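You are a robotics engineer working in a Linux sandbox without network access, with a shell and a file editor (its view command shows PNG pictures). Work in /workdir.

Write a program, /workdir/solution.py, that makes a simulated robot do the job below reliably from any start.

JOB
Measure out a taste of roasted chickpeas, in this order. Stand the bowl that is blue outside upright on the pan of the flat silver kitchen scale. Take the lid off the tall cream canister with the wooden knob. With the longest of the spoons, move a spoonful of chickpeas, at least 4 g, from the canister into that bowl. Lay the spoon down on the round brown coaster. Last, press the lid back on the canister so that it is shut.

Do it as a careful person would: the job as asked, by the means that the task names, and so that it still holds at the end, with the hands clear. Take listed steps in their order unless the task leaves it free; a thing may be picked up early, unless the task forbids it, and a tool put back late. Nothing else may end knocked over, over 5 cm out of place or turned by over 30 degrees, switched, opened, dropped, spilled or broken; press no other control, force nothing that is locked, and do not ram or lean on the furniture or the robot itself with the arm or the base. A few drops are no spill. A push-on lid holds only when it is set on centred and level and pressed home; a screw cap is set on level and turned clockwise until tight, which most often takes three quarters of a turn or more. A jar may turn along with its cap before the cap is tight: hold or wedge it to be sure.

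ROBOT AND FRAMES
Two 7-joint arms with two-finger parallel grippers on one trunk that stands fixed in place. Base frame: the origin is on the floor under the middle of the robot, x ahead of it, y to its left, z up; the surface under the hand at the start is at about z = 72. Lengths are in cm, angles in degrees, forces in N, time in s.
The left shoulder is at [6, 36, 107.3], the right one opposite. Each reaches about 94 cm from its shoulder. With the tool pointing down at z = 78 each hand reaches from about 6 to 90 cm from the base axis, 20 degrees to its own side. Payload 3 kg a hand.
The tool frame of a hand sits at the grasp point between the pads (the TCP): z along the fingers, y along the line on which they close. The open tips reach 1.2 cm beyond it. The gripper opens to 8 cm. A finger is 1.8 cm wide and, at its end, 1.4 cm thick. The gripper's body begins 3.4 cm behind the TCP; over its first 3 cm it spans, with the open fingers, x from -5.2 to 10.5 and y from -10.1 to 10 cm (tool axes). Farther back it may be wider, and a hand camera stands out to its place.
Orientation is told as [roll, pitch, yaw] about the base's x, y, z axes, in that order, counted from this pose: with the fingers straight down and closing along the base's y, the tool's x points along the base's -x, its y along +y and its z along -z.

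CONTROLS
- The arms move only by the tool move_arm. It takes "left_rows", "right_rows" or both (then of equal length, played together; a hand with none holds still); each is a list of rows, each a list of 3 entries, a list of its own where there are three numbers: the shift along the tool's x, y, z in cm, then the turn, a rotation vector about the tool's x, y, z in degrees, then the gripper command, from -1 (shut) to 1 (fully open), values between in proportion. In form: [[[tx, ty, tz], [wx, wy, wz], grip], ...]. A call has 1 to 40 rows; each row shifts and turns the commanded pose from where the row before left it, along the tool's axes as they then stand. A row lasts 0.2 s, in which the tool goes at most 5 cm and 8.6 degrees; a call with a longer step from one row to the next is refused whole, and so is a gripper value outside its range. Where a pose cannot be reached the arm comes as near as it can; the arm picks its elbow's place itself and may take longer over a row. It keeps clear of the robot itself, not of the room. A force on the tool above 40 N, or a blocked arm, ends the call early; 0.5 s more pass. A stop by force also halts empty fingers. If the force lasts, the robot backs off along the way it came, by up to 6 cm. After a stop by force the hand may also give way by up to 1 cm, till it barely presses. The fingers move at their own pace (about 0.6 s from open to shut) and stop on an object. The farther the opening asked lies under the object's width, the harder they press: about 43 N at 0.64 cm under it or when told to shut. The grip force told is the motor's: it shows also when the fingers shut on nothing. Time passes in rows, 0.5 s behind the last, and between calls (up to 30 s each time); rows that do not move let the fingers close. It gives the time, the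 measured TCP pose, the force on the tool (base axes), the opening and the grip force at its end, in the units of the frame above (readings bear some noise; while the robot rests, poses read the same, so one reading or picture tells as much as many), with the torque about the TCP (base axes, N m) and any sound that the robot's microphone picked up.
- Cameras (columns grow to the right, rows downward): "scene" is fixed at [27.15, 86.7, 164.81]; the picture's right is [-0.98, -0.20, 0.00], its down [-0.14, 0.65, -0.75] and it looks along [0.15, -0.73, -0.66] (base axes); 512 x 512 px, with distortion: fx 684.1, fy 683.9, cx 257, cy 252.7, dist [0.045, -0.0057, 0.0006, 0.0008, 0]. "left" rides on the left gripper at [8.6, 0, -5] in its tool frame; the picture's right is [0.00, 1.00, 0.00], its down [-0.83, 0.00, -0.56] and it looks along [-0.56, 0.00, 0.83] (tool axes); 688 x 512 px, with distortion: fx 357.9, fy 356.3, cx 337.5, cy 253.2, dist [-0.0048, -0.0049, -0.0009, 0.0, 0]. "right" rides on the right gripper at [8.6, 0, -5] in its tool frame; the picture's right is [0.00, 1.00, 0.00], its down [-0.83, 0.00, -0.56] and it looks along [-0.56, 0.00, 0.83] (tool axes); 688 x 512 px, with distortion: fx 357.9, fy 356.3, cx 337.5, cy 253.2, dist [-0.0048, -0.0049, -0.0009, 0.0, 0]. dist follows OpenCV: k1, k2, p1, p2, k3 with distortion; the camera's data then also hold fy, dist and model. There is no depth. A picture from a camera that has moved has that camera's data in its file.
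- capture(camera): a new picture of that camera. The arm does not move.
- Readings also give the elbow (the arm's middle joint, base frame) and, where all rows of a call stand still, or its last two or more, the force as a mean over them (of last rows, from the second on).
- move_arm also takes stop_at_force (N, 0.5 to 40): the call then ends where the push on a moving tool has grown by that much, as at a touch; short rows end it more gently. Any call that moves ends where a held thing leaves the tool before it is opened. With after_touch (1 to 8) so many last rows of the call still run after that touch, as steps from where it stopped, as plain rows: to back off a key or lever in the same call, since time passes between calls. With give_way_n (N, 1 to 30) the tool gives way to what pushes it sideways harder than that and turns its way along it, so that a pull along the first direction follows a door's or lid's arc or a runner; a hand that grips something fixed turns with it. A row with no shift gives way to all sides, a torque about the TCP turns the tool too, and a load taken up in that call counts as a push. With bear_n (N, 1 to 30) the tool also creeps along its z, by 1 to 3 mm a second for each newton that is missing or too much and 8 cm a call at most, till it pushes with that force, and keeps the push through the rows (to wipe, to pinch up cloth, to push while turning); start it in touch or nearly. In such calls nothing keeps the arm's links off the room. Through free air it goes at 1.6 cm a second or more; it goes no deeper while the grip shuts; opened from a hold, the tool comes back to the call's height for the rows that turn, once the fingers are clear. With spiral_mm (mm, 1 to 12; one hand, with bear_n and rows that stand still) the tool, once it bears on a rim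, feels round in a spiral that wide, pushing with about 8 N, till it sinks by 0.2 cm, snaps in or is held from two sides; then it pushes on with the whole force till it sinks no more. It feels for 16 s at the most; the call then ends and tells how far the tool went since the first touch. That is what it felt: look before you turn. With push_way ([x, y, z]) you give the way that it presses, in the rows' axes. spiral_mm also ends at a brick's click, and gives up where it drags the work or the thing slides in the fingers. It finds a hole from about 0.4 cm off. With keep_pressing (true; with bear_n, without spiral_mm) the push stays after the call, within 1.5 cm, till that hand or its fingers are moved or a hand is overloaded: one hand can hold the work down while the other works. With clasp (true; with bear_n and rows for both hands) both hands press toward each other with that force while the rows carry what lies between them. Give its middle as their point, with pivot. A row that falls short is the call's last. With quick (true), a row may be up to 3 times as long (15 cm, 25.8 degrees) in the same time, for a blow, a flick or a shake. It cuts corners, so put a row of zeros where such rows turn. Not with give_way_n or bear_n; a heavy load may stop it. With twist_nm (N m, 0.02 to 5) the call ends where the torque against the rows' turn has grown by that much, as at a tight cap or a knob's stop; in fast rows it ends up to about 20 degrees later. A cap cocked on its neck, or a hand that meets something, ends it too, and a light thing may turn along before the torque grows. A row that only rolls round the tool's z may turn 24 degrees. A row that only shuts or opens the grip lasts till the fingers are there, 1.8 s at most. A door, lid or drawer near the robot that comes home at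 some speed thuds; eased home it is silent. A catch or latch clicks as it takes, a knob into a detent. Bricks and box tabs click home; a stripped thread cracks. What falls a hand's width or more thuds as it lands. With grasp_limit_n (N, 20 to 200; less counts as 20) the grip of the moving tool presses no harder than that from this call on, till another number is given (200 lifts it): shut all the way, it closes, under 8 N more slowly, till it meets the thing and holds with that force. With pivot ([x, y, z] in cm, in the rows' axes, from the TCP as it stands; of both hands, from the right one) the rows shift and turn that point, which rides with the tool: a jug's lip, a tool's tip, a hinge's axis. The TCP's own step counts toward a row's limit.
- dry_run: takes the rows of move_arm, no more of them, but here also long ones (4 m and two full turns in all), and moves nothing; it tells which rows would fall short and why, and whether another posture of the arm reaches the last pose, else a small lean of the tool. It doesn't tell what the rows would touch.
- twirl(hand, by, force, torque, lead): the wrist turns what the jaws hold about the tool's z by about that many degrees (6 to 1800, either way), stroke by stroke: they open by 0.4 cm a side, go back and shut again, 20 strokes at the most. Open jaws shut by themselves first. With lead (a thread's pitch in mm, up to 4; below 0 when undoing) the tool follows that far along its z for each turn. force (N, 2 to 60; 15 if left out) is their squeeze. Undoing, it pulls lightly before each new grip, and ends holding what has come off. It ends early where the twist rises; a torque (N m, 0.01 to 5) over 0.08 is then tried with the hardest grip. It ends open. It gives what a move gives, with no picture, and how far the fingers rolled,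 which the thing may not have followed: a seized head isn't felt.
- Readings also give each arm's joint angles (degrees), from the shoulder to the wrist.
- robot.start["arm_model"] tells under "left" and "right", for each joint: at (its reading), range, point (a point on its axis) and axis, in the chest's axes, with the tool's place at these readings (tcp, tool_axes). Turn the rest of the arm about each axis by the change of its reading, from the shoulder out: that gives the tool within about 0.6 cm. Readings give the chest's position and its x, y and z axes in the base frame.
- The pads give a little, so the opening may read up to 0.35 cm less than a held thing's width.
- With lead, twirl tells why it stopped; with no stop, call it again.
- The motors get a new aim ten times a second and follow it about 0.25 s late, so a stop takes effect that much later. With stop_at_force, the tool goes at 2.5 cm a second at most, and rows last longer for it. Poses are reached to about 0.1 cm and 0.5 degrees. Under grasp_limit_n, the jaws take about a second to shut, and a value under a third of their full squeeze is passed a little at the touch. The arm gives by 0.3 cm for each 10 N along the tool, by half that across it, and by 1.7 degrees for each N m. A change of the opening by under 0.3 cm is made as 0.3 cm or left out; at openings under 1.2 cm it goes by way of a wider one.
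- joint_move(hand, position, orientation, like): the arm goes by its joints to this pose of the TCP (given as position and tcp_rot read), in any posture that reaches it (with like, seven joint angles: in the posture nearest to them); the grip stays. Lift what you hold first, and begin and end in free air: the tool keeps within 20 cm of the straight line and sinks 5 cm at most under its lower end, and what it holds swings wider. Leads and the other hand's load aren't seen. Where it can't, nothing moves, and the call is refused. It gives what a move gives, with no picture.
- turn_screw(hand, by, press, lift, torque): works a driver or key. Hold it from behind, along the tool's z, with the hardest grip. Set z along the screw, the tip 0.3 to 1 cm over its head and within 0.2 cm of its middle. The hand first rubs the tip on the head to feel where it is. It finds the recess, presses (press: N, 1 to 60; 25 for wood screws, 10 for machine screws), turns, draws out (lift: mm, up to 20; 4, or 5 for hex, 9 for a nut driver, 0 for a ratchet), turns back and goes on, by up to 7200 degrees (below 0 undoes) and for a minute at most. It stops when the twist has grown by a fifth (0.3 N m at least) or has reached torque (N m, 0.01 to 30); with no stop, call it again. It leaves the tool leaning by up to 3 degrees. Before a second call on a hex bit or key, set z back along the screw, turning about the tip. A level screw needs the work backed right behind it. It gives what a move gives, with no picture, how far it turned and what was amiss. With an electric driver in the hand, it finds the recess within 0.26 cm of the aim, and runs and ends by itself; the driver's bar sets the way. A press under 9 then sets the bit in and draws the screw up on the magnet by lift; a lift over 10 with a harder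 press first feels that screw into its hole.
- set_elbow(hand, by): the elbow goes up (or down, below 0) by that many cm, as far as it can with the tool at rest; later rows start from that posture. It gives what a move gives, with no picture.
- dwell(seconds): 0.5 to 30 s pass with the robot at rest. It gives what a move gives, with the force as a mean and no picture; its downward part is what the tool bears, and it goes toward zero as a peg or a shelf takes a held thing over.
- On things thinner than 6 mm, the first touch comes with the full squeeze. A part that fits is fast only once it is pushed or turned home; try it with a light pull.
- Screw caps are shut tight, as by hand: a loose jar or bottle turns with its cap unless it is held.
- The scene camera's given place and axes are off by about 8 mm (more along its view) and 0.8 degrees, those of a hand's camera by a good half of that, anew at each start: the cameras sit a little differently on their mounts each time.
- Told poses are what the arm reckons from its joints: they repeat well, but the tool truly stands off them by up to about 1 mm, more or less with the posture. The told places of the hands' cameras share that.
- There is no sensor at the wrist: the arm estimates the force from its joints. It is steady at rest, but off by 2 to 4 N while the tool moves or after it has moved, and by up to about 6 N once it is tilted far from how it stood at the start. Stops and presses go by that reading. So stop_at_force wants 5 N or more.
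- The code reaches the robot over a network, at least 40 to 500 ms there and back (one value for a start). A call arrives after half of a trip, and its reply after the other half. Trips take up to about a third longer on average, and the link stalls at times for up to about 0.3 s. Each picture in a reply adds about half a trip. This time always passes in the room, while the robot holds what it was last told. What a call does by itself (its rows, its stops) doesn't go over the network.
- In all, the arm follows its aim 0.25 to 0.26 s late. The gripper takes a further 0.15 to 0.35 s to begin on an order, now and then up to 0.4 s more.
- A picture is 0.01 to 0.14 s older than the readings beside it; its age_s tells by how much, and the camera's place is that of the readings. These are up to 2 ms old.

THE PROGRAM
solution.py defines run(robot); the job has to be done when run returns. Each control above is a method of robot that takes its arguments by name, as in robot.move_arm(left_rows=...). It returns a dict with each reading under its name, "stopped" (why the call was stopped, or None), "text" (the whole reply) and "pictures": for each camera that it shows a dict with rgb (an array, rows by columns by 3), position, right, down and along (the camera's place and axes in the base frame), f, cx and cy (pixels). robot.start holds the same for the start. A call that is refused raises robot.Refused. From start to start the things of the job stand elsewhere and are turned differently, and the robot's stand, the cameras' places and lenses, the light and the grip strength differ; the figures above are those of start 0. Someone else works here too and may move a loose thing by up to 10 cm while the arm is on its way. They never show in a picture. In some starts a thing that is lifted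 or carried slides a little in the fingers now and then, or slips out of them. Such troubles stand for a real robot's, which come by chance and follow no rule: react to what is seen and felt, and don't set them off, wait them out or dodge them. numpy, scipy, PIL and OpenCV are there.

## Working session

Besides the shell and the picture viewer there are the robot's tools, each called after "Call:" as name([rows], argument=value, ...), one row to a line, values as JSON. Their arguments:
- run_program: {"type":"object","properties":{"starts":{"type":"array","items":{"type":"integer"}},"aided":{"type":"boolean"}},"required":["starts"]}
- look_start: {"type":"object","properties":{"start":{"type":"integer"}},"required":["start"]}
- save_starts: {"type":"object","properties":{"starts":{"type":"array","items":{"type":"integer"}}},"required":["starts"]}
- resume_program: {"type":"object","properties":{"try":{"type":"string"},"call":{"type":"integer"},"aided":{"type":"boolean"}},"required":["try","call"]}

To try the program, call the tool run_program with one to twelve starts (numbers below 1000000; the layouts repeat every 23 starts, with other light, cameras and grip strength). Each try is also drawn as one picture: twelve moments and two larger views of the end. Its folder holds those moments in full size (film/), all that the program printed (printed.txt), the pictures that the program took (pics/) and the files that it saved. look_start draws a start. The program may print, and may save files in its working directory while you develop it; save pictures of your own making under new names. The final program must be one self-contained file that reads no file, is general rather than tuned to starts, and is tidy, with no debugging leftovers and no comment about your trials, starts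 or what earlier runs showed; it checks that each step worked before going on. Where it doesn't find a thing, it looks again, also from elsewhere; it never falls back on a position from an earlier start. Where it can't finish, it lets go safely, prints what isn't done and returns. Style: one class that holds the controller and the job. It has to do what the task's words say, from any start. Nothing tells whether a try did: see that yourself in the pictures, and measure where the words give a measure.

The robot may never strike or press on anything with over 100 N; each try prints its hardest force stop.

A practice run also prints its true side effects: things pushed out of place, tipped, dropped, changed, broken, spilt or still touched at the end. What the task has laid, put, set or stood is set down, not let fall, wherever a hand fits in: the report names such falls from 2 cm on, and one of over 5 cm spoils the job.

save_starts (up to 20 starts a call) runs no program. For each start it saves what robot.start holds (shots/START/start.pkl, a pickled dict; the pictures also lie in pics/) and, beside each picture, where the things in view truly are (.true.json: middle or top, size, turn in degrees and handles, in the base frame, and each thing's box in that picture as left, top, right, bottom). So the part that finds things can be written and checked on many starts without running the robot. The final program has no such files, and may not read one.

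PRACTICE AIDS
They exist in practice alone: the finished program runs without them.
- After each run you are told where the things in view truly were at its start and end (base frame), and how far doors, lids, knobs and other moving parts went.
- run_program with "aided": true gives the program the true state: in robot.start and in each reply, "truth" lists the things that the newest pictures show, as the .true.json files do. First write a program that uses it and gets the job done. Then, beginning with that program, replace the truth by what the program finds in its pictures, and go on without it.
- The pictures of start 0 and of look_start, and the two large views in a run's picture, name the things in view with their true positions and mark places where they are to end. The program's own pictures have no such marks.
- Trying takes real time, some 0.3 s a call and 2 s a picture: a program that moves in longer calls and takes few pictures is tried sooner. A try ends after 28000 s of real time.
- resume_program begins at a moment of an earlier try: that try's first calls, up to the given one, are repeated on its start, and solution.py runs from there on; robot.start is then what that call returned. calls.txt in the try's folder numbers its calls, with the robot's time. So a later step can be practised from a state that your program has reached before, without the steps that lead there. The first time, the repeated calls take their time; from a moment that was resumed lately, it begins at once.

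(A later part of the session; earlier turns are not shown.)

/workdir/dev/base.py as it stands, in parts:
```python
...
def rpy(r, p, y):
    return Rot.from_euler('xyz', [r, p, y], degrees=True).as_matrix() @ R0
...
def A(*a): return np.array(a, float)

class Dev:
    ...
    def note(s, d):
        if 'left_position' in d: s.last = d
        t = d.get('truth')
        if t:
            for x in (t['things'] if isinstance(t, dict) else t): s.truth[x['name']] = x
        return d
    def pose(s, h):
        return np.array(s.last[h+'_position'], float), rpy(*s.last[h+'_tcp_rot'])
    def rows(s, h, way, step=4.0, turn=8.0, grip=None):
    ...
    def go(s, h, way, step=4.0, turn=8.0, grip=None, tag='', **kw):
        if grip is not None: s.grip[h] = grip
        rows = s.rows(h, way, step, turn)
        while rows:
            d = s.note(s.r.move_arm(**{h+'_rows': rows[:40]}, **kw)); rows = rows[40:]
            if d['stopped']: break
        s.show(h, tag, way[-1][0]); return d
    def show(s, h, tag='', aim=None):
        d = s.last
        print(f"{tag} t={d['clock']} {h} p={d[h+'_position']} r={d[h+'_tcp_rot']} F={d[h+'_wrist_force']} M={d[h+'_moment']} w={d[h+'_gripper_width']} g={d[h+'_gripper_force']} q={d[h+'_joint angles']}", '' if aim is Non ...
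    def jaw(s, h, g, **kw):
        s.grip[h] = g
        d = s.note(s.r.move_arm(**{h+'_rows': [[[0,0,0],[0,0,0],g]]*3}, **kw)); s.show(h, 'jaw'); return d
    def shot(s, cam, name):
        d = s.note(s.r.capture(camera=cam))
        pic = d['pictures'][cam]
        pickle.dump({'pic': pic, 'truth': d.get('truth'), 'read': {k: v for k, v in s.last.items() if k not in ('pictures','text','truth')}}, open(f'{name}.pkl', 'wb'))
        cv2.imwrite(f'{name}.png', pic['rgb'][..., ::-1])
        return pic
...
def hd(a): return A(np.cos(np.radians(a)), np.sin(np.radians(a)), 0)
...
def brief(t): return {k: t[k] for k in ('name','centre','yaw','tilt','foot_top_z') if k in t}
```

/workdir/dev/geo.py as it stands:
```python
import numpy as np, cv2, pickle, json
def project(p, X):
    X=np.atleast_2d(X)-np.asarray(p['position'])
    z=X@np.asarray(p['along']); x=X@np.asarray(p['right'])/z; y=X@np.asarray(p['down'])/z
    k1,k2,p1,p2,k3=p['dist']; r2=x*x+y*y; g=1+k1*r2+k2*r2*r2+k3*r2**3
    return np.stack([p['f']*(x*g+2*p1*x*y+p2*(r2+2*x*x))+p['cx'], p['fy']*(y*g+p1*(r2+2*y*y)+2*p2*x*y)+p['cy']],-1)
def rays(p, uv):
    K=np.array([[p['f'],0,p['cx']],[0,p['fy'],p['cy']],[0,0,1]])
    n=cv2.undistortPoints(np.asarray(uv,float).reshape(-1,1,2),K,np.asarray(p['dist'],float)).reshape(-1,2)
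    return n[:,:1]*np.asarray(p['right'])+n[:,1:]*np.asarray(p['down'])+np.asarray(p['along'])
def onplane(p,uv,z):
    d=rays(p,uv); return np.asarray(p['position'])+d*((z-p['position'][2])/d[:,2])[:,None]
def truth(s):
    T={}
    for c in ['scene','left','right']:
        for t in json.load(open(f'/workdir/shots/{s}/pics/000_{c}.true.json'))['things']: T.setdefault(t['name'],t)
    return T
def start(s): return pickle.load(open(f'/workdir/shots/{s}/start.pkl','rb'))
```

View /workdir/dev/t.png

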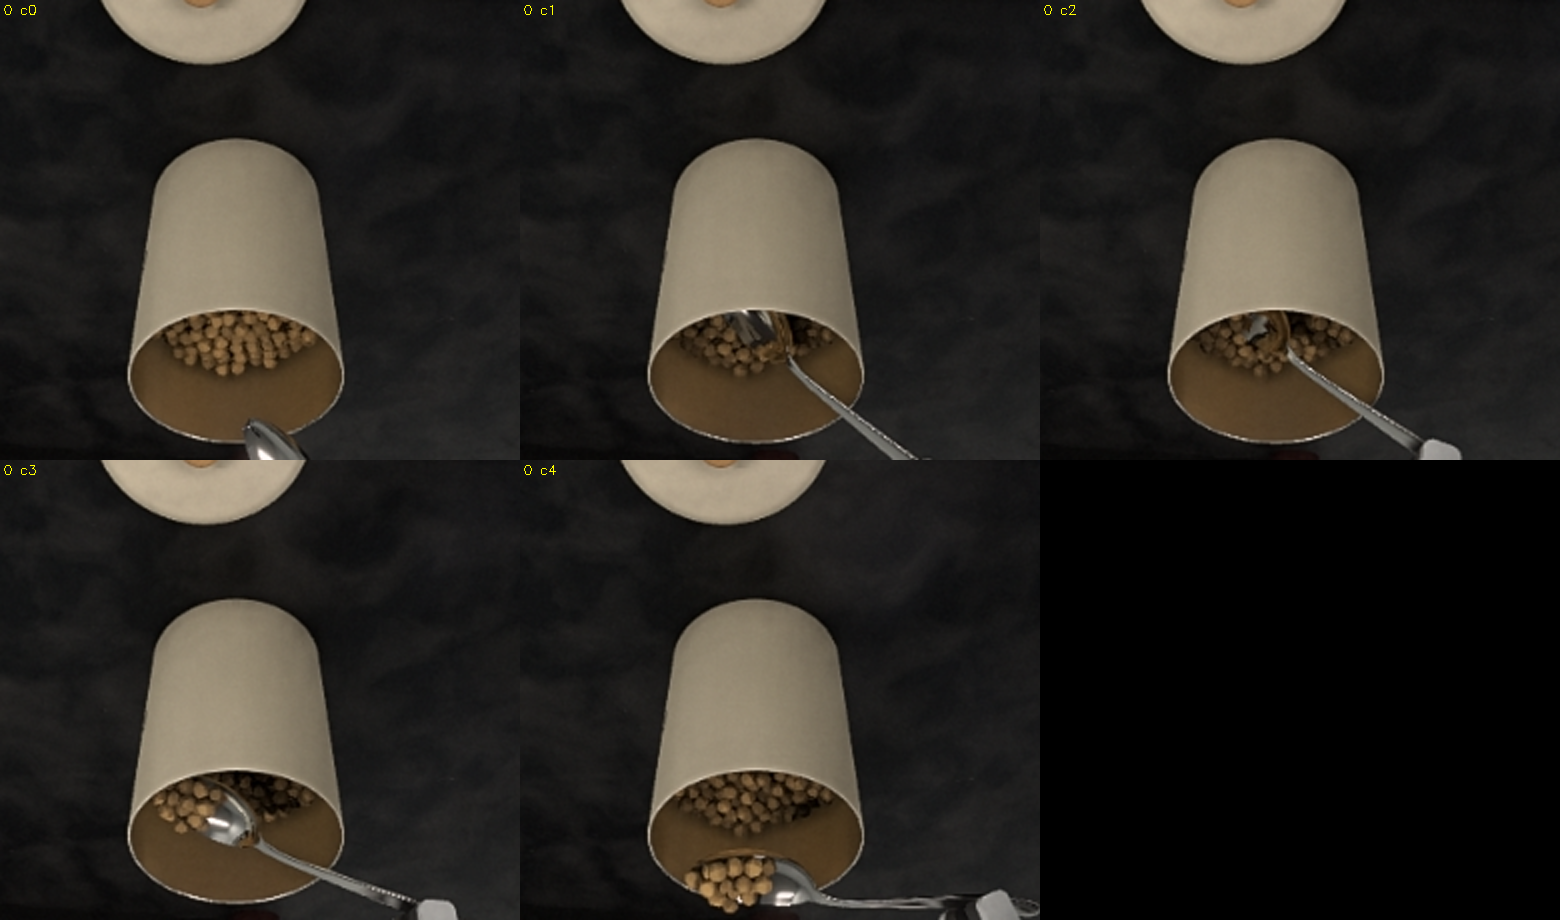

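View /workdir/dev/t2.png

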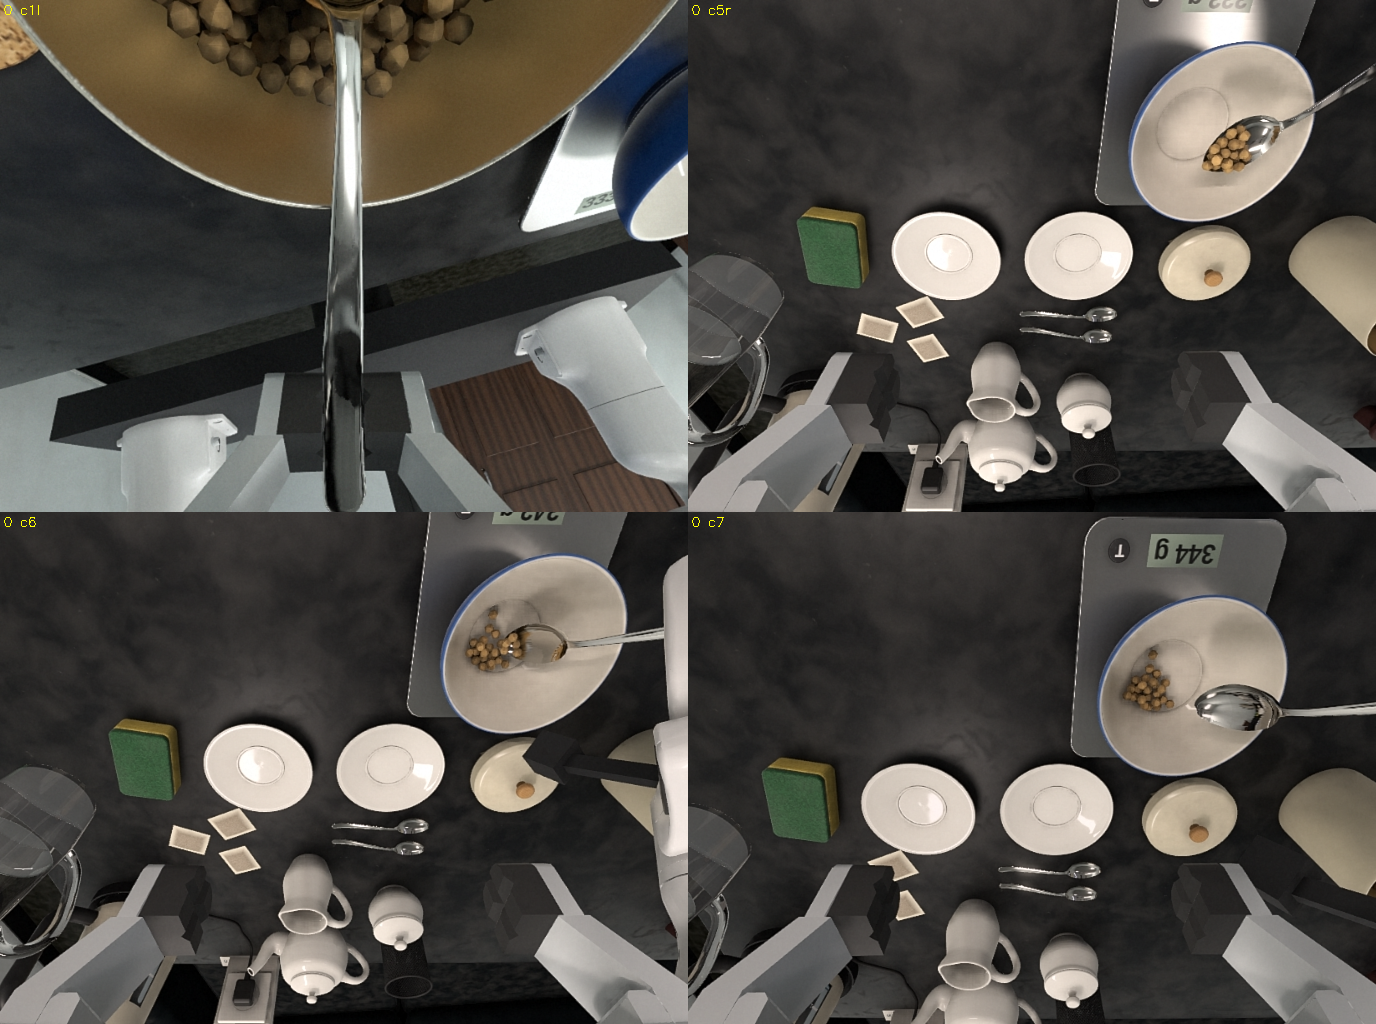

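```bash
cd /workdir/dev; python3 - <<'E'
from geo import *
from scipy.spatial.transform import Rotation as Rot
R0=np.diag([-1.,1,-1])
for s in range(0,40,4):
    d=start(s); o=[]
    for h in ['left','right']:
        p=d['pictures'][h]; R=Rot.from_euler('xyz',d[h+'_tcp_rot'],degrees=True).as_matrix()@R0
        o+= [np.round(R.T@(p['position']-d[h+'_position']),2),np.round(R.T@p['along'],3)]
    print(s,*o,p['f'],p['fy'],p['cx'],p['cy'],p['dist'],p['rgb'].shape,d['left_gripper_width'])
print([truth(s).get('spoon',{}).get('tilt') for s in range(40)])
E
cd ..; cat > dev/e5.py <<'E'
def both(s, L, Rr):
    a = s.rows('left', [L]); b = s.rows('right', [Rr]); n = max(len(a), len(b))
    z = lambda h: [[0,0,0],[0,0,0],s.grip[h]]
    a += [z('left')]*(n-len(a)); b += [z('right')]*(n-len(b))
    s.note(s.r.move_arm(left_rows=a, right_rows=b)); s.show('left'); s.show('right')
def run(robot):
    s = Dev(robot); T = s.truth
    both(s, (A(48,16,112), rpy(0,18,0)), (A(48,-16,112), rpy(0,18,0)))
    s.shot('left','v1l'); s.shot('right','v1r')
    both(s, (A(65,16,108), rpy(0,13,0)), (A(65,-16,108), rpy(0,13,0)))
    s.shot('left','v2l'); s.shot('right','v2r')
    c = np.array(T['lid']['handles'][0])
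    if round(c[0],1) not in (66.4, 69.8, 69.9, 67.8): return
    both(s, (A(45,40,108), rpy(0,0,0)), (c+[0,0,12], rpy(0,0,0)))
    s.shot('right', 'k12')
    s.go('right', [(c+[0,0,4], None)], grip=0.2); s.shot('right', 'k4')
    c = np.array(T['lid']['handles'][0])
    s.go('right', [(c+[0,0,3], None), (c+[0,0,0.1], rpy(0,0,0))], step=1, tag='down')
    s.jaw('right', -1); s.shot('right', 'kgrip'); print(brief(T['lid']), brief(T['chickpea canister']))
    g = c + [0,0,0.1]; R = rpy(0,0,0)
    s.go('right', [(g+[0,0,1], R)], step=0.1, stop_at_force=4, tag='pull')
    s.go('right', [(g+[0,0,2.5], R)], step=1, tag='up'); s.shot('right', 'kup'); print(brief(T['lid']), brief(T['chickpea canister']))
    dirn = hd({66.4:0, 69.8:90, 69.9:180, 67.8:-45}.get(round(c[0],1), 0))
    for off in (0.15, 0.3, 0.5):
        s.go('right', [(g+off*dirn+[0,0,2], R)], step=1)
        s.go('right', [(g+off*dirn+[0,0,-0.5], R)], step=0.2, stop_at_force=8, tag=f'off{off}')
        s.shot('right', f'koff{off}'); print(brief(T['lid']), brief(T['chickpea canister']))
        p, _ = s.pose('right')
        if off < 0.5: s.go('right', [(A(p[0],p[1],g[2]+2), R)], step=1)
    d = s.note(robot.move_arm(right_rows=[[[0,0,0],[0,0,0],-1]]*5, bear_n=12, spiral_mm=7)); s.show('right', 'spiral'); print(d['text'][-400:], {k:v for k,v in d.items() if 'left' not in k and 'right' not in k and k not in ('text','truth','pictures')})
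    s.shot('right', 'kspiral'); print(brief(T['lid']), brief(T['chickpea canister']))
    d = s.note(robot.move_arm(right_rows=[[[0,0,0],[0,0,0],-1]]*8, bear_n=28)); s.show('right', 'press'); print({k:v for k,v in d.items() if 'left' not in k and 'right' not in k and k not in ('text','truth','pictures')})
    s.shot('right', 'kpress'); print(brief(T['lid']), brief(T['chickpea canister']))
    p, R = s.pose('right')
    s.go('right', [(p+[0,0,1], R)], step=0.1, stop_at_force=5, tag='pull')
    s.shot('right', 'kpull'); print(brief(T['lid']), brief(T['chickpea canister']))
E
cat dev/base.py dev/e5.py > solution.py
```

```text
0 [ 8.54  0.04 -5.05] [-0.562 -0.001  0.827] [ 8.69  0.14 -4.99] [-0.561 -0.001  0.828] 357.9 356.3 337.5 253.2 [-0.0048 -0.0049 -0.0009  0.      0.    ] (512, 688, 3) 8.01
4 [ 8.67 -0.04 -5.03] [-0.561  0.     0.827] [ 8.51 -0.04 -4.98] [-0.562  0.001  0.827] 357.9 356.3 337.5 253.2 [-0.0048 -0.0049 -0.0009  0.      0.    ] (512, 688, 3) 7.99
8 [ 8.66 -0.06 -5.02] [-0.563  0.     0.827] [ 8.5  -0.04 -4.96] [-0.563  0.     0.826] 357.9 356.3 337.5 253.2 [-0.0048 -0.0049 -0.0009  0.      0.    ] (512, 688, 3) 7.99
12 [ 8.72  0.04 -5.  ] [-0.562  0.     0.827] [ 8.61 -0.13 -4.97] [-0.563  0.     0.827] 357.9 356.3 337.5 253.2 [-0.0048 -0.0049 -0.0009  0.      0.    ] (512, 688, 3) 8.0
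16 [ 8.59 -0.06 -5.01] [-0.562  0.001  0.827] [ 8.57  0.05 -5.  ] [-0.563  0.001  0.826] 357.9 356.3 337.5 253.2 [-0.0048 -0.0049 -0.0009  0.      0.    ] (512, 688, 3) 7.99
20 [ 8.59 -0.06 -5.  ] [-0.562 -0.001  0.827] [ 8.54  0.1  -4.96] [-0.562  0.001  0.827] 357.9 356.3 337.5 253.2 [-0.0048 -0.0049 -0.0009  0.      0.    ] (512, 688, 3) 8.01
24 [ 8.6  -0.03 -5.01] [-0.562 -0.     0.827] [ 8.52  0.02 -5.  ] [-0.563  0.     0.826] 357.9 356.3 337.5 253.2 [-0.0048 -0.0049 -0.0009  0.      0.    ] (512, 688, 3) 8.0
28 [ 8.59 -0.04 -5.04] [-0.562  0.001  0.827] [ 8.53  0.11 -4.98] [-0.562  0.001  0.827] 357.9 356.3 337.5 253.2 [-0.0048 -0.0049 -0.0009  0.      0.    ] (512, 688, 3) 8.01
32 [ 8.66  0.07 -4.97] [-0.562 -0.001  0.827] [ 8.72 -0.08 -4.97] [-0.562 -0.001  0.827] 357.9 356.3 337.5 253.2 [-0.0048 -0.0049 -0.0009  0.      0.    ] (512, 688, 3) 8.0
36 [ 8.57 -0.05 -5.03] [-0.563  0.     0.827] [ 8.56  0.05 -4.98] [-0.563  0.001  0.827] 357.9 356.3 337.5 253.2 [-0.0048 -0.0049 -0.0009  0.      0.    ] (512, 688, 3) 7.99
[0, 0, 0, 0, 0, 0, 0, 0, 0, 0, 0, 0, 0, 0, 0, 0, 0, 0, 0, 0, 0, 0, 0, 0, 0, 0, 0, 0, 0, 0, 0, 0, 0, 0, 0, 0, 0, 0, 0, 0]
```

Call:
run_program(starts=[1,2,3,5], aided=true)

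```text
start 1: the program ran to its end; ended at 36 s after 33 calls; force stops 0; side effects: chickpea canister/cap is still touched; picture: runs/007_start1/film.png
truly, at the start (base frame, cm): rinsing bowl middle [38.5, 17.4, 75.4], turned 91.0 degrees; kitchen scale pan top [50.8, -21.0, 73.8], turned -90.0 degrees; chickpea canister middle [66.4, -3.8, 78.7], turned -56.0 degrees; spoon middle [44.7, 4.8, 72.9], turned -4.0 degrees; coaster middle [77.6, 17.9, 72.3], turned 10.0 degrees; lid middle [66.4, -3.8, 86.3], turned -56.0 degrees; kitchen scale middle [49.0, -21.0, 72.9], turned -90.0 degrees; mug middle [71.4, 38.2, 84.4], turned -114.0 degrees; kitchen scale tare button middle [40.4, -26.5, 73.9], slid to -0.0 (shut 0.0, open 0.2); mug middle [78.3, 37.5, 84.4], turned -128.0 degrees; saucer middle [67.5, -30.5, 72.9], turned -90.0 degrees; paper napkin middle [72.5, 49.9, 81.2], its own corners [[65.7, 56.6, 83.7], [65.4, 43.0, 83.4], [80.4, 43.1, 80.8], [80.4, 56.7, 80.8]], 100% lying open; paper napkin middle [72.5, 49.9, 81.0], its own corners [[65.7, 56.7, 83.5], [65.4, 43.1, 83.2], [80.4, 43.2, 80.7], [80.4, 56.8, 80.7]], 98% lying open; paper napkin middle [72.5, 49.9, 80.9], its own corners [[65.6, 56.6, 83.3], [65.4, 43.1, 83.1], [80.4, 43.1, 80.6], [80.4, 56.7, 80.6]], 100% lying open; paper napkin middle [72.5, 49.9, 80.8], its own corners [[65.6, 56.7, 83.2], [65.4, 43.1, 82.9], [80.4, 43.2, 80.5], [80.4, 56.8, 80.5]], 97% lying open; tea cup middle [87.2, 38.1, 83.6], turned -97.0 degrees
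truly, at the end (base frame, cm): rinsing bowl middle [38.5, 17.4, 75.4], turned 91.0 degrees; kitchen scale pan top [50.8, -21.0, 73.8], turned -90.0 degrees; chickpea canister middle [67.2, -3.7, 78.7], turned -55.0 degrees; spoon middle [44.7, 4.8, 72.9], turned -4.0 degrees; coaster middle [77.6, 17.9, 72.3], turned 10.0 degrees; lid middle [67.1, -3.7, 86.2], turned -55.0 degrees; kitchen scale middle [49.0, -21.0, 72.9], turned -90.0 degrees; saucer middle [67.5, -30.5, 72.9], turned -90.0 degrees; teaspoon middle [78.0, -31.0, 72.7], turned 93.0 degrees; teaspoon middle [82.0, -31.0, 72.7], turned 86.0 degrees; mug middle [71.4, 38.2, 84.4], turned -114.0 degrees; kitchen scale tare button middle [40.4, -26.5, 73.9], slid to -0.0 (shut 0.0, open 0.2); sugar bowl lid middle [95.0, -27.5, 79.6], turned -90.0 degrees; sugar bowl middle [95.0, -27.5, 75.2], turned -90.0 degrees; paper napkin middle [72.5, 49.9, 81.2], its own corners [[65.7, 56.6, 83.7], [65.4, 43.0, 83.4], [80.4, 43.1, 80.8], [80.4, 56.7, 80.8]], 100% lying open; paper napkin middle [72.5, 49.9, 81.0], its own corners [[65.7, 56.7, 83.5], [65.4, 43.1, 83.2], [80.4, 43.2, 80.7], [80.4, 56.8, 80.7]], 98% lying open
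truly, parts that move: kitchen scale tare button slides from 0 (shut) to 2 (open) mm: -0 at the start, -0 to -0 on the way, -0 at the end
as the tool got 
{'name': 'lid', 'centre': [66.9, -3.7, 86.3], 'yaw': -55.0, 'tilt': 1, 'foot_top_z': [84.1, 88.6]} {'name': 'chickpea canister', 'centre': [66.9, -3.8, 78.7], 'yaw': -55.0, 'tilt': 0, 'foot_top_z': [72.0, 85.5]}
spiral t=32.0 right p=[67.01, -3.78, 87.98] r=[-0.1, -0.4, 0.0] F=[-0.6, -0.8, 1.9] M=[0.16, 0.09, 0.09] w=1.91 g=43.9 q=[24.3, 37.2, 4.3, 93.7, -3.8, 49.0, 30.2]  stopped in row 5 (right hand): it sank and bears again, or is held from two sides; the commanded pose is now the measured one 
.0, 30.2]
right_elbow: [29.11, -24.9, 127.51]
right joints allow a turn about the tool's z of: [110.0, -260.0]
the right tool went since the first touch: [0.07, 0.0, -0.03]
chest position: [-0.01, 0.02, 107.29]
chest axes: [[1.0, 0.0, 0.0], [0.0, 1.0, 0.0], [0.0, 0.0, 1.0]]
stopped in row 5 (right hand): it sank and bears again, or is held from two sides; the commanded pose is now the measured one {'stopped': 'stopped in row 5 (right hand): it sank and bears again, or is held from two sides; the commanded pose is now the measured one', 'clock': 32.0, 'chest position': [-0.01, 0.02, 107.29], 'chest axes': [[1.0, 0.0, 0.0], [0.0, 1.0, 0.0], [0.0, 0.0, 1.0]]}
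{'name': 'lid', 'centre': [67.0, -3.8, 86.2], 'yaw': -55.0, 'tilt': 0, 'foot_top_z': [84.0, 88.4]} {'name': 'chickpea canister', 'centre': [67.0, -3.7, 78.7], 'yaw': -55.0, 'tilt': 0, 'foot_top_z': [72.0, 85.5]}
press t=34.5 right p=[67.16, -3.68, 87.99] r=[0.1, -1.0, -0.1] F=[-7.2, -4.7, 28.6] M=[0.04, 0.17, 0.02] w=1.91 g=43.7 q=[24.4, 37.4, 4.2, 93.6, -3.9, 48.3, 30.3]   
{'stopped': None, 'clock': 34.5, 'chest position': [-0.08, 0.0, 107.29], 'chest axes': [[1.0, 0.0, 0.0008], [0.0, 1.0, 0.0], [-0.0008, 0.0, 1.0]], 'heard': 'snap'}
{'name': 'lid', 'centre': [67.2, -3.6, 86.3], 'yaw': -55.0, 'tilt': 0, 'foot_top_z': [84.1, 88.4]} {'name': 'chickpea canister', 'centre': [67.2, -3.6, 78.7], 'yaw': -55.0, 'tilt': 0, 'foot_top_z': [72.0, 85.5]}
pull t=35.8 right p=[67.08, -3.72, 87.99] r=[-0.2, -0.7, -0.1] F=[-0.3, -0.3, 0.5] M=[0.13, 0.05, 0.11] w=1.93 g=44.2 q=[24.4, 37.2, 4.1, 93.7, -4.0, 48.7, 30.4] err=[-0.08 -0.04 -1.  ] stopped in row 2 (right hand): the force on the tool changed by as much as was asked; the commanded pose now lies on the row's line, as far along as the tool got 
{'name': 'lid', 'centre': [67.1, -3.7, 86.2], 'yaw': -55.0, 'tilt': 0, 'foot_top_z': [84.0, 88.4]} {'name': 'chickpea canister', 'centre': [67.2, -3.7, 78.7], 'yaw': -55.0, 'tilt': 0, 'foot_top_z': [72.0, 85.5]}

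start 2: the program ran to its end; ended at 39 s after 33 calls; force stops 0; side effects: chickpea canister/cap is still touched; picture: runs/007_start2/film.png
truly, at the start (base frame, cm): rinsing bowl middle [52.8, 22.7, 75.4], turned -160.0 degrees; kitchen scale pan top [55.8, -21.0, 73.8], turned -90.0 degrees; chickpea canister middle [69.8, -2.8, 78.7], turned -47.0 degrees; spoon middle [45.6, -0.7, 72.9], turned -122.0 degrees; coaster middle [87.7, 14.8, 72.3], turned 23.0 degrees; kitchen scale tare button middle [45.4, -26.5, 73.9], slid to -0.0 (shut 0.0, open 0.2); kitchen scale middle [54.0, -21.0, 72.9], turned -90.0 degrees; lid middle [69.8, -2.8, 86.3], turned -47.0 degrees; mug middle [76.4, 38.2, 84.4], turned -114.0 degrees; saucer middle [72.5, -30.5, 72.9], turned -90.0 degrees; mug middle [83.3, 37.5, 84.4], turned -128.0 degrees; paper napkin middle [77.5, 49.9, 81.2], its own corners [[70.7, 56.6, 83.7], [70.4, 43.0, 83.4], [85.4, 43.1, 80.8], [85.4, 56.7, 80.8]], 100% lying open
truly, at the end (base frame, cm): rinsing bowl middle [52.8, 22.7, 75.4], turned -160.0 degrees; kitchen scale pan top [55.8, -21.0, 73.8], turned -90.0 degrees; chickpea canister middle [70.2, -2.4, 78.7], turned -47.0 degrees; spoon middle [45.6, -0.7, 72.9], turned -122.0 degrees; coaster middle [87.7, 14.8, 72.3], turned 23.0 degrees; lid middle [70.1, -2.4, 86.3], turned -47.0 degrees; kitchen scale middle [54.0, -21.0, 72.9], turned -90.0 degrees; saucer middle [72.5, -30.5, 72.9], turned -90.0 degrees; teaspoon middle [83.0, -31.0, 72.7], turned 93.0 degrees; teaspoon middle [87.0, -31.0, 72.7], turned 86.0 degrees; kitchen scale tare button middle [45.4, -26.5, 73.9], slid to -0.0 (shut 0.0, open 0.2); mug middle [76.4, 38.2, 84.4], turned -114.0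 degrees; sugar bowl lid middle [100.0, -27.5, 79.6], turned -90.0 degrees; sugar bowl middle [100.0, -27.5, 75.2], turned -90.0 degrees; mug middle [83.3, 37.5, 84.4], turned -128.0 degrees; paper napkin middle [77.5, 49.9, 81.2], its own corners [[70.7, 56.6, 83.7], [70.4, 43.0, 83.4], [85.4, 43.1, 80.8], [85.4, 56.7, 80.8]], 100% lying open
truly, parts that move: kitchen scale tare button slides from 0 (shut) to 2 (open) mm: -0 at the start, -0 to -0 on the way, -0 at the end
along as the tool got 
{'name': 'lid', 'centre': [69.8, -2.3, 87.6], 'yaw': -47.0, 'tilt': 1, 'foot_top_z': [85.3, 90.0]} {'name': 'chickpea canister', 'centre': [69.8, -2.8, 78.7], 'yaw': -47.0, 'tilt': 0, 'foot_top_z': [72.0, 85.5]}
spiral t=34.5 right p=[70.0, -2.44, 88.04] r=[1.2, -0.4, 0.6] F=[0.3, 0.0, 3.0] M=[-0.34, 0.24, -0.1] w=1.94 g=44.0 q=[21.9, 42.8, 7.1, 84.1, -4.9, 52.5, 29.5]  stopped in row 5 (right hand): it sank and bears again, or is held from two sides; the commanded pose is now the measured one 
ght_elbow: [31.09, -24.8, 124.9]
right joints allow a turn about the tool's z of: [110.0, -260.0]
the right tool went since the first touch: [0.17, -0.19, -1.36]
chest position: [-0.0, -0.01, 107.3]
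chest axes: [[1.0, 0.0, 0.0], [0.0, 1.0, 0.0], [0.0, 0.0, 1.0]]
heard: snap
stopped in row 5 (right hand): it sank and bears again, or is held from two sides; the commanded pose is now the measured one {'stopped': 'stopped in row 5 (right hand): it sank and bears again, or is held from two sides; the commanded pose is now the measured one', 'clock': 34.5, 'chest position': [-0.0, -0.01, 107.3], 'chest axes': [[1.0, 0.0, 0.0], [0.0, 1.0, 0.0], [0.0, 0.0, 1.0]], 'heard': 'snap'}
{'name': 'lid', 'centre': [70.0, -2.4, 86.3], 'yaw': -47.0, 'tilt': 0, 'foot_top_z': [84.1, 88.5]} {'name': 'chickpea canister', 'centre': [70.0, -2.4, 78.7], 'yaw': -47.0, 'tilt': 0, 'foot_top_z': [72.0, 85.5]}
press t=37.0 right p=[70.19, -2.35, 88.04] r=[1.3, -0.8, 0.6] F=[-4.4, -2.9, 27.3] M=[-0.41, 0.16, -0.14] w=1.94 g=44.2 q=[22.0, 43.1, 7.0, 83.8, -5.0, 52.1, 29.5]   
{'stopped': None, 'clock': 37.0, 'chest position': [-0.07, 0.01, 107.3], 'chest axes': [[1.0, 0.0, 0.0007], [0.0, 1.0, 0.0], [-0.0007, 0.0, 1.0]]}
{'name': 'lid', 'centre': [70.2, -2.4, 86.3], 'yaw': -47.0, 'tilt': 0, 'foot_top_z': [84.1, 88.5]} {'name': 'chickpea canister', 'centre': [70.2, -2.4, 78.7], 'yaw': -47.0, 'tilt': 0, 'foot_top_z': [72.0, 85.5]}
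pull t=38.3 right p=[70.1, -2.42, 87.99] r=[1.3, -0.3, 0.6] F=[1.0, 1.4, 0.8] M=[-0.38, 0.08, -0.22] w=1.94 g=44.9 q=[21.9, 43.0, 7.0, 83.9, -4.8, 52.5, 29.4] err=[-0.09 -0.07 -1.05] stopped in row 2 (right hand): the force on the tool changed by as much as was asked; the commanded pose now lies on the row's line, as far along as the tool got 
{'name': 'lid', 'centre': [70.1, -2.4, 86.2], 'yaw': -47.0, 'tilt': 0, 'foot_top_z': [84.1, 88.4]} {'name': 'chickpea canister', 'centre': [70.2, -2.4, 78.7], 'yaw': -47.0, 'tilt': 0, 'foot_top_z': [72.0, 85.5]}

start 3: the program ran to its end; ended at 43 s after 33 calls; force stops 0; side effects: chickpea canister/cap is still touched; picture: runs/007_start3/film.png
truly, at the start (base frame, cm): rinsing bowl middle [41.6, 25.0, 75.4], turned -88.0 degrees; kitchen scale pan top [50.8, -16.0, 73.8], turned -90.0 degrees; chickpea canister middle [69.9, 0.7, 78.7], turned -59.0 degrees; spoon middle [48.3, 6.2, 72.9], turned -64.0 degrees; coaster middle [90.6, 12.2, 72.3], turned -1.0 degrees; mug middle [71.4, 43.2, 84.4], turned -114.0 degrees; mug middle [78.3, 42.5, 84.4], turned -128.0 degrees; paper napkin middle [72.5, 54.9, 81.2], its own corners [[65.7, 61.6, 83.7], [65.4, 48.0, 83.4], [80.4, 48.1, 80.8], [80.4, 61.7, 80.8]], 100% lying open; tea cup middle [87.3, 43.1, 83.6], turned -97.0 degrees; paper napkin middle [72.5, 54.9, 81.0], its own corners [[65.7, 61.7, 83.5], [65.4, 48.1, 83.2], [80.4, 48.2, 80.7], [80.4, 61.8, 80.7]], 98% lying open; paper napkin middle [72.5, 54.9, 80.9], its own corners [[65.6, 61.6, 83.3], [65.4, 48.1, 83.1], [80.4, 48.1, 80.6], [80.4, 61.7, 80.6]], 100% lying open; paper napkin middle [72.5, 54.9, 80.8], its own corners [[65.6, 61.7, 83.2], [65.4, 48.1, 82.9], [80.4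, 48.2, 80.5], [80.4, 61.8, 80.5]], 97% lying open; lid middle [69.9, 0.7, 86.3], turned -59.0 degrees; serving tray middle [85.0, 50.0, 82.0], turned -90.0 degrees; saucer middle [67.5, -25.5, 72.9], turned -90.0 degrees; tea cup middle [94.7, 42.3, 83.6], turned -92.0 degrees
truly, at the end (base frame, cm): rinsing bowl middle [41.6, 25.0, 75.4], turned -88.0 degrees; kitchen scale pan top [50.8, -16.0, 73.8], turned -90.0 degrees; chickpea canister middle [69.6, 0.9, 78.7], turned -59.0 degrees; spoon middle [48.3, 6.2, 72.9], turned -64.0 degrees; coaster middle [90.6, 12.2, 72.3], turned -1.0 degrees; lid middle [69.6, 0.8, 86.4], turned -58.0 degrees; teaspoon middle [78.0, -26.0, 72.7], turned 93.0 degrees; kitchen scale middle [49.0, -16.0, 72.9], turned -90.0 degrees; saucer middle [67.5, -25.5, 72.9], turned -90.0 degrees; teaspoon middle [82.0, -26.0, 72.7], turned 86.0 degrees; mug middle [71.4, 43.2, 84.4], turned -114.0 degrees; sugar bowl lid middle [95.0, -22.5, 79.6], turned -90.0 degrees; sugar bowl middle [95.0, -22.5, 75.2], turned -90.0 degrees; kitchen scale tare button middle [40.4, -21.5, 73.9], slid to -0.0 (shut 0.0, open 0.2); mug middle [78.3, 42.5, 84.4], turned -128.0 degrees; paper napkin middle [72.5, 54.9, 81.2], its own corners [[65.7, 61.6, 83.7], [65.4, 48.0, 83.4], [80.4, 48.1, 80.8], [80.4, 61.7, 80.8]], 100% lying open
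truly, parts that move: kitchen scale tare button slides from 0 (shut) to 2 (open) mm: -0 at the start, -0 to -0 on the way, -0 at the end
r along as the tool got 
{'name': 'lid', 'centre': [69.5, 0.8, 86.4], 'yaw': -58.0, 'tilt': 0, 'foot_top_z': [84.2, 88.6]} {'name': 'chickpea canister', 'centre': [69.5, 0.7, 78.7], 'yaw': -59.0, 'tilt': 0, 'foot_top_z': [72.0, 85.5]}
spiral t=37.3 right p=[69.48, 0.74, 88.09] r=[0.1, 0.0, 0.1] F=[-1.7, -0.1, 0.3] M=[0.07, -0.37, 0.07] w=1.94 g=28.2 q=[24.2, 45.4, 7.8, 79.4, -6.6, 55.6, 33.3]  stopped in row 5 (right hand): it sank and bears again, or is held from two sides; the commanded pose is now the measured one 
ight_elbow: [31.3, -23.4, 123.69]
right joints allow a turn about the tool's z of: [100.0, -260.0]
the right tool went since the first touch: [0.03, -0.02, -0.08]
chest position: [-0.0, 0.0, 107.31]
chest axes: [[1.0, 0.0, 0.0], [0.0, 1.0, 0.0], [0.0, 0.0, 1.0]]
heard: snap
stopped in row 5 (right hand): it sank and bears again, or is held from two sides; the commanded pose is now the measured one {'stopped': 'stopped in row 5 (right hand): it sank and bears again, or is held from two sides; the commanded pose is now the measured one', 'clock': 37.3, 'chest position': [-0.0, 0.0, 107.31], 'chest axes': [[1.0, 0.0, 0.0], [0.0, 1.0, 0.0], [0.0, 0.0, 1.0]], 'heard': 'snap'}
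{'name': 'lid', 'centre': [69.5, 0.8, 86.3], 'yaw': -58.0, 'tilt': 0, 'foot_top_z': [84.1, 88.5]} {'name': 'chickpea canister', 'centre': [69.5, 0.8, 78.7], 'yaw': -59.0, 'tilt': 0, 'foot_top_z': [72.0, 85.5]}
press t=40.2 right p=[69.68, 0.86, 87.98] r=[0.4, -0.7, 0.1] F=[-8.0, -4.3, 26.7] M=[0.0, -0.43, 0.08] w=1.94 g=27.7 q=[24.3, 45.7, 7.7, 79.2, -6.7, 54.7, 33.4]   
{'stopped': None, 'clock': 40.2, 'chest position': [-0.08, 0.01, 107.29], 'chest axes': [[1.0, 0.0, 0.0008], [0.0, 1.0, 0.0001], [-0.0008, -0.0001, 1.0]]}
{'name': 'lid', 'centre': [69.7, 0.9, 86.2], 'yaw': -58.0, 'tilt': 0, 'foot_top_z': [84.0, 88.4]} {'name': 'chickpea canister', 'centre': [69.6, 0.8, 78.7], 'yaw': -59.0, 'tilt': 0, 'foot_top_z': [72.0, 85.5]}
pull t=41.9 right p=[69.67, 0.83, 88.14] r=[0.5, -0.3, 0.1] F=[-1.6, 0.5, 1.9] M=[0.11, -0.54, -0.02] w=1.98 g=28.1 q=[24.2, 45.5, 7.8, 79.2, -6.4, 55.2, 33.2] err=[-0.01 -0.03 -0.84] stopped in row 2 (right hand): the force on the tool changed by as much as was asked; the commanded pose now lies on the row's line, as far along as the tool got 
{'name': 'lid', 'centre': [69.6, 0.8, 86.4], 'yaw': -58.0, 'tilt': 0, 'foot_top_z': [84.2, 88.6]} {'name': 'chickpea canister', 'centre': [69.6, 0.9, 78.7], 'yaw': -59.0, 'tilt': 0, 'foot_top_z': [72.0, 85.5]}

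start 5: the program ran to its end; ended at 37 s after 33 calls; force stops 0; side effects: chickpea canister/cap is still touched; picture: runs/007_start5/film.png
truly, at the start (base frame, cm): rinsing bowl middle [39.4, 27.0, 75.4], turned -80.0 degrees; kitchen scale pan top [45.8, -16.0, 73.8], turned -90.0 degrees; chickpea canister middle [67.8, 3.5, 78.7], turned -111.0 degrees; spoon middle [36.8, 6.0, 72.9], turned 38.0 degrees; coaster middle [58.8, 17.7, 72.3], turned -10.0 degrees; mug middle [66.4, 43.2, 84.4], turned -114.0 degrees; lid middle [67.8, 3.5, 86.3], turned -111.0 degrees; mug middle [73.3, 42.5, 84.4], turned -128.0 degrees; paper napkin middle [67.5, 54.9, 81.2], its own corners [[60.7, 61.6, 83.7], [60.4, 48.1, 83.4], [75.4, 48.1, 80.8], [75.4, 61.7, 80.8]], 100% lying open; paper napkin middle [67.5, 55.0, 81.0], its own corners [[60.7, 61.7, 83.5], [60.4, 48.1, 83.2], [75.4, 48.2, 80.7], [75.4, 61.8, 80.7]], 98% lying open; paper napkin middle [67.5, 54.9, 80.9], its own corners [[60.6, 61.6, 83.3], [60.4, 48.1, 83.1], [75.4, 48.1, 80.6], [75.4, 61.7, 80.6]], 100% lying open; paper napkin middle [67.5, 55.0, 80.8], its own corners [[60.6, 61.7, 83.2], [60.4, 48.1, 82.9], [75.4, 48.2, 80.5], [75.4, 61.8, 80.5]], 97% lying open; saucer middle [62.5, -25.5, 72.9], turned -90.0 degrees; teaspoon middle [73.0, -26.0, 72.7], turned 93.0 degrees; tea cup middle [82.2, 43.1, 83.6], turned -97.0 degrees; teaspoon middle [77.0, -26.0, 72.7], turned 86.0 degrees
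truly, at the end (base frame, cm): rinsing bowl middle [39.4, 27.0, 75.4], turned -80.0 degrees; kitchen scale pan top [45.8, -16.0, 73.8], turned -90.0 degrees; chickpea canister middle [68.2, 3.4, 78.7], turned -111.0 degrees; spoon middle [36.8, 6.0, 72.9], turned 38.0 degrees; coaster middle [58.8, 17.7, 72.3], turned -10.0 degrees; lid middle [68.2, 3.3, 86.2], turned -112.0 degrees; teaspoon middle [73.0, -26.0, 72.7], turned 93.0 degrees; mug middle [66.4, 43.2, 84.4], turned -114.0 degrees; teaspoon middle [77.0, -26.0, 72.7], turned 86.0 degrees; saucer middle [62.5, -25.5, 72.9], turned -90.0 degrees; kitchen scale middle [44.0, -16.0, 72.9], turned -90.0 degrees; sugar bowl lid middle [90.0, -22.5, 79.6], turned -90.0 degrees; sugar bowl middle [90.0, -22.5, 75.2], turned -90.0 degrees; mug middle [73.3, 42.5, 84.4], turned -128.0 degrees; paper napkin middle [67.5, 54.9, 81.2], its own corners [[60.7, 61.6, 83.7], [60.4, 48.1, 83.4], [75.4, 48.1, 80.8], [75.4, 61.7, 80.8]], 100% lying open; paper napkin middle [67.5, 54.9, 80.9], its own corners [[60.6, 61.6, 83.3], [60.4, 48.1, 83.1], [75.4, 48.1, 80.6], [75.4, 61.7, 80.6]], 100% lying open
truly, parts that move: kitchen scale tare button slides from 0 (shut) to 2 (open) mm: -0 at the start, -0 to -0 on the way, -0 at the end
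he tool got 
{'name': 'lid', 'centre': [68.2, 3.2, 87.6], 'yaw': -111.0, 'tilt': 2, 'foot_top_z': [85.2, 90.0]} {'name': 'chickpea canister', 'centre': [67.9, 3.4, 78.7], 'yaw': -111.0, 'tilt': 0, 'foot_top_z': [72.0, 85.5]}
spiral t=33.3 right p=[68.05, 3.24, 88.1] r=[-0.9, -0.8, -1.0] F=[0.1, -0.4, 3.2] M=[0.15, 0.0, -0.04] w=1.92 g=44.1 q=[28.9, 45.3, 4.9, 79.3, -5.6, 55.5, 36.5]  stopped in row 5 (right hand): it sank and bears again, or is held from two sides; the commanded pose is now the measured one 
ht_elbow: [30.4, -21.71, 123.7]
right joints allow a turn about the tool's z of: [100.0, -260.0]
the right tool went since the first touch: [-0.18, 0.12, -1.25]
chest position: [-0.01, 0.02, 107.29]
chest axes: [[1.0, 0.0, 0.0], [0.0, 1.0, 0.0], [0.0, 0.0, 1.0]]
heard: snap
stopped in row 5 (right hand): it sank and bears again, or is held from two sides; the commanded pose is now the measured one {'stopped': 'stopped in row 5 (right hand): it sank and bears again, or is held from two sides; the commanded pose is now the measured one', 'clock': 33.3, 'chest position': [-0.01, 0.02, 107.29], 'chest axes': [[1.0, 0.0, 0.0], [0.0, 1.0, 0.0], [0.0, 0.0, 1.0]], 'heard': 'snap'}
{'name': 'lid', 'centre': [68.1, 3.3, 86.3], 'yaw': -112.0, 'tilt': 0, 'foot_top_z': [84.1, 88.5]} {'name': 'chickpea canister', 'centre': [68.1, 3.3, 78.7], 'yaw': -111.0, 'tilt': 0, 'foot_top_z': [72.0, 85.5]}
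press t=35.6 right p=[68.15, 3.33, 88.1] r=[-0.7, -1.3, -1.0] F=[-5.8, -4.5, 27.6] M=[0.04, 0.09, -0.02] w=1.92 g=44.5 q=[29.0, 45.5, 4.7, 79.2, -5.7, 55.0, 36.6]   
{'stopped': None, 'clock': 35.6, 'chest position': [-0.08, 0.01, 107.28], 'chest axes': [[1.0, 0.0, 0.0007], [0.0, 1.0, 0.0001], [-0.0007, -0.0001, 1.0]]}
{'name': 'lid', 'centre': [68.2, 3.4, 86.3], 'yaw': -112.0, 'tilt': 0, 'foot_top_z': [84.1, 88.5]} {'name': 'chickpea canister', 'centre': [68.2, 3.4, 78.7], 'yaw': -111.0, 'tilt': 0, 'foot_top_z': [72.0, 85.5]}
pull t=36.8 right p=[68.17, 3.31, 88.0] r=[-0.7, -1.2, -1.0] F=[-0.7, 0.0, 4.0] M=[0.07, 0.05, -0.09] w=1.92 g=43.5 q=[29.0, 45.4, 4.7, 79.4, -5.6, 54.8, 36.5] err=[ 0.02 -0.02 -1.1 ] stopped in row 2 (right hand): the force on the tool changed by as much as was asked; the commanded pose now lies on the row's line, as far along as the tool got 
{'name': 'lid', 'centre': [68.2, 3.3, 86.2], 'yaw': -112.0, 'tilt': 0, 'foot_top_z': [84.0, 88.4]} {'name': 'chickpea canister', 'centre': [68.2, 3.4, 78.7], 'yaw': -111.0, 'tilt': 0, 'foot_top_z': [72.0, 85.5]}
```

```bash
cd /workdir; for s in 1 2 3 5; do echo == $s; grep -E '^(pull|up|off|jaw|down)' runs/007_start$s/printed.txt | sed -E 's/ q=\[[^]]*\]//; s/ M=\[[^]]*\]//; s/stopped in row ([0-9]+).*/STOP\1/' | head -7; done; ls -l --time-style=full-iso runs/007_start*/printed.txt
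```

```text
== 1
down t=9.9 right p=[66.35, -3.8, 88.06] r=[0.2, 0.0, 0.0] F=[-0.7, -1.3, 2.3] w=4.81 g=0.0 err=[-0.05  0.   -0.04]  
jaw t=11.7 right p=[66.35, -3.81, 88.07] r=[0.2, 0.0, 0.0] F=[-0.5, -1.0, 2.5] w=1.91 g=43.6   
pull t=13.2 right p=[66.35, -3.83, 88.19] r=[0.2, 0.0, 0.0] F=[0.1, -0.9, 2.3] w=1.91 g=44.0 err=[-0.05 -0.03 -0.91] STOP3
up t=14.4 right p=[66.43, -3.76, 90.51] r=[-0.5, 0.1, 0.0] F=[-0.8, 0.0, -1.6] w=1.91 g=44.4 err=[ 0.03  0.04 -0.09]  
off0.15 t=18.9 right p=[66.6, -3.78, 88.2] r=[0.2, -0.1, 0.0] F=[-0.8, 0.4, 1.3] w=1.91 g=43.6 err=[0.05 0.02 0.6 ] STOP13
off0.3 t=24.3 right p=[66.67, -3.81, 88.08] r=[0.1, -0.4, 0.0] F=[-0.5, 0.1, 0.4] w=1.91 g=43.6 err=[-0.03 -0.01  0.48] STOP13
off0.5 t=30.0 right p=[66.89, -3.78, 88.06] r=[-0.2, -0.1, 0.0] F=[-0.6, -0.5, 0.9] w=1.91 g=44.1 err=[-0.01  0.02  0.46] STOP13
== 2
down t=10.7 right p=[69.77, -2.83, 88.1] r=[0.0, -0.2, 0.1] F=[0.7, 0.5, 1.5] w=4.81 g=0.1 err=[-0.03 -0.03  0.  ]  
jaw t=12.8 right p=[69.77, -2.82, 88.18] r=[0.0, 0.2, -0.3] F=[1.3, 0.9, 2.6] w=1.94 g=43.6   
pull t=15.8 right p=[69.74, -2.85, 89.06] r=[0.0, 0.0, 0.1] F=[0.2, 0.4, -1.7] w=1.94 g=44.1 err=[-0.06 -0.05 -0.04]  
up t=16.9 right p=[69.81, -2.82, 90.6] r=[0.0, -0.1, 0.1] F=[1.0, 0.3, -0.8] w=1.94 g=44.1 err=[ 0.01 -0.02  0.  ]  
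off0.15 t=20.1 right p=[69.88, -2.62, 89.42] r=[-0.1, 0.0, 0.1] F=[0.6, -0.1, 0.3] w=1.94 g=43.9 err=[0.08 0.03 1.82] STOP7
off0.3 t=24.2 right p=[69.79, -2.53, 89.43] r=[0.0, -0.2, -0.5] F=[0.4, 0.1, 1.0] w=1.94 g=44.4 err=[-0.01 -0.03  1.83] STOP7
off0.5 t=28.3 right p=[69.82, -2.27, 89.42] r=[-0.3, -0.2, -0.1] F=[0.7, 1.1, -0.3] w=1.94 g=44.3 err=[0.02 0.03 1.82] STOP8
== 3
down t=12.1 right p=[69.9, 0.65, 88.1] r=[-0.1, -0.2, -0.1] F=[-1.9, 1.5, -0.6] w=4.79 g=0.1 err=[ 0.   -0.05  0.  ]  
jaw t=13.9 right p=[69.9, 0.65, 88.09] r=[-0.1, -0.2, -0.1] F=[-1.7, 1.2, -0.1] w=1.94 g=27.5   
pull t=15.8 right p=[69.92, 0.65, 88.21] r=[-0.1, -0.2, -0.1] F=[-2.6, 0.7, -0.6] w=1.94 g=28.3 err=[ 0.02 -0.05 -0.89] STOP2
up t=17.1 right p=[69.84, 0.76, 90.58] r=[0.0, 0.3, -0.1] F=[-1.6, -0.3, -1.3] w=1.94 g=28.0 err=[-0.06  0.06 -0.02]  
off0.15 t=22.2 right p=[69.87, 0.68, 88.1] r=[0.0, 0.0, 0.3] F=[0.9, 0.7, -1.2] w=1.94 g=27.6 err=[ 0.12 -0.02  0.5 ] STOP13
off0.3 t=28.6 right p=[69.7, 0.66, 88.09] r=[0.0, 0.1, -0.2] F=[-2.1, 1.3, -0.8] w=1.94 g=28.1 err=[ 0.1  -0.04  0.49] STOP13
off0.5 t=34.8 right p=[69.48, 0.75, 88.2] r=[0.1, 0.1, 0.1] F=[0.2, 1.3, 0.1] w=1.94 g=27.8 err=[0.08 0.05 0.6 ] STOP13
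== 5
down t=10.9 right p=[67.71, 3.49, 88.13] r=[-0.3, 0.3, 0.2] F=[1.1, 1.0, 1.5] w=4.81 g=0.1 err=[-0.09 -0.01  0.03]  
jaw t=12.7 right p=[67.76, 3.45, 88.14] r=[-0.2, 0.2, 0.1] F=[0.9, 0.5, 1.6] w=1.92 g=43.6   
pull t=14.0 right p=[67.8, 3.47, 88.25] r=[-0.2, 0.2, 0.1] F=[0.3, 0.6, 3.8] w=1.92 g=43.9 err=[ 0.   -0.03 -0.85] STOP3
up t=15.3 right p=[67.74, 3.5, 90.53] r=[0.2, -0.2, 0.1] F=[-1.0, 0.4, 0.4] w=1.92 g=44.0 err=[-0.06  0.   -0.07]  
off0.15 t=19.7 right p=[67.9, 3.44, 88.14] r=[-0.2, 0.2, 0.1] F=[0.9, 2.3, 0.3] w=1.92 g=43.8 err=[-0.01  0.05  0.54] STOP13
off0.3 t=25.0 right p=[68.01, 3.34, 88.16] r=[0.0, -0.5, 0.0] F=[0.2, 2.0, -0.1] w=1.92 g=43.8 err=[-0.    0.05  0.56] STOP13
off0.5 t=28.9 right p=[68.23, 3.12, 89.44] r=[0.0, 0.0, 0.1] F=[0.6, 0.8, 1.2] w=1.92 g=43.9 err=[ 0.08 -0.03  1.84] STOP7
-rw-r--r-- 1 agent agent 7275 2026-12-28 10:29:20.677563467 +0000 runs/007_start1/printed.txt
-rw-r--r-- 1 agent agent 7129 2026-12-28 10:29:36.897564151 +0000 runs/007_start2/printed.txt
-rw-r--r-- 1 agent agent 7295 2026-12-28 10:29:49.877564699 +0000 runs/007_start3/printed.txt
-rw-r--r-- 1 agent agent 7280 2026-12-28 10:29:24.101563612 +0000 runs/007_start5/printed.txt
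```

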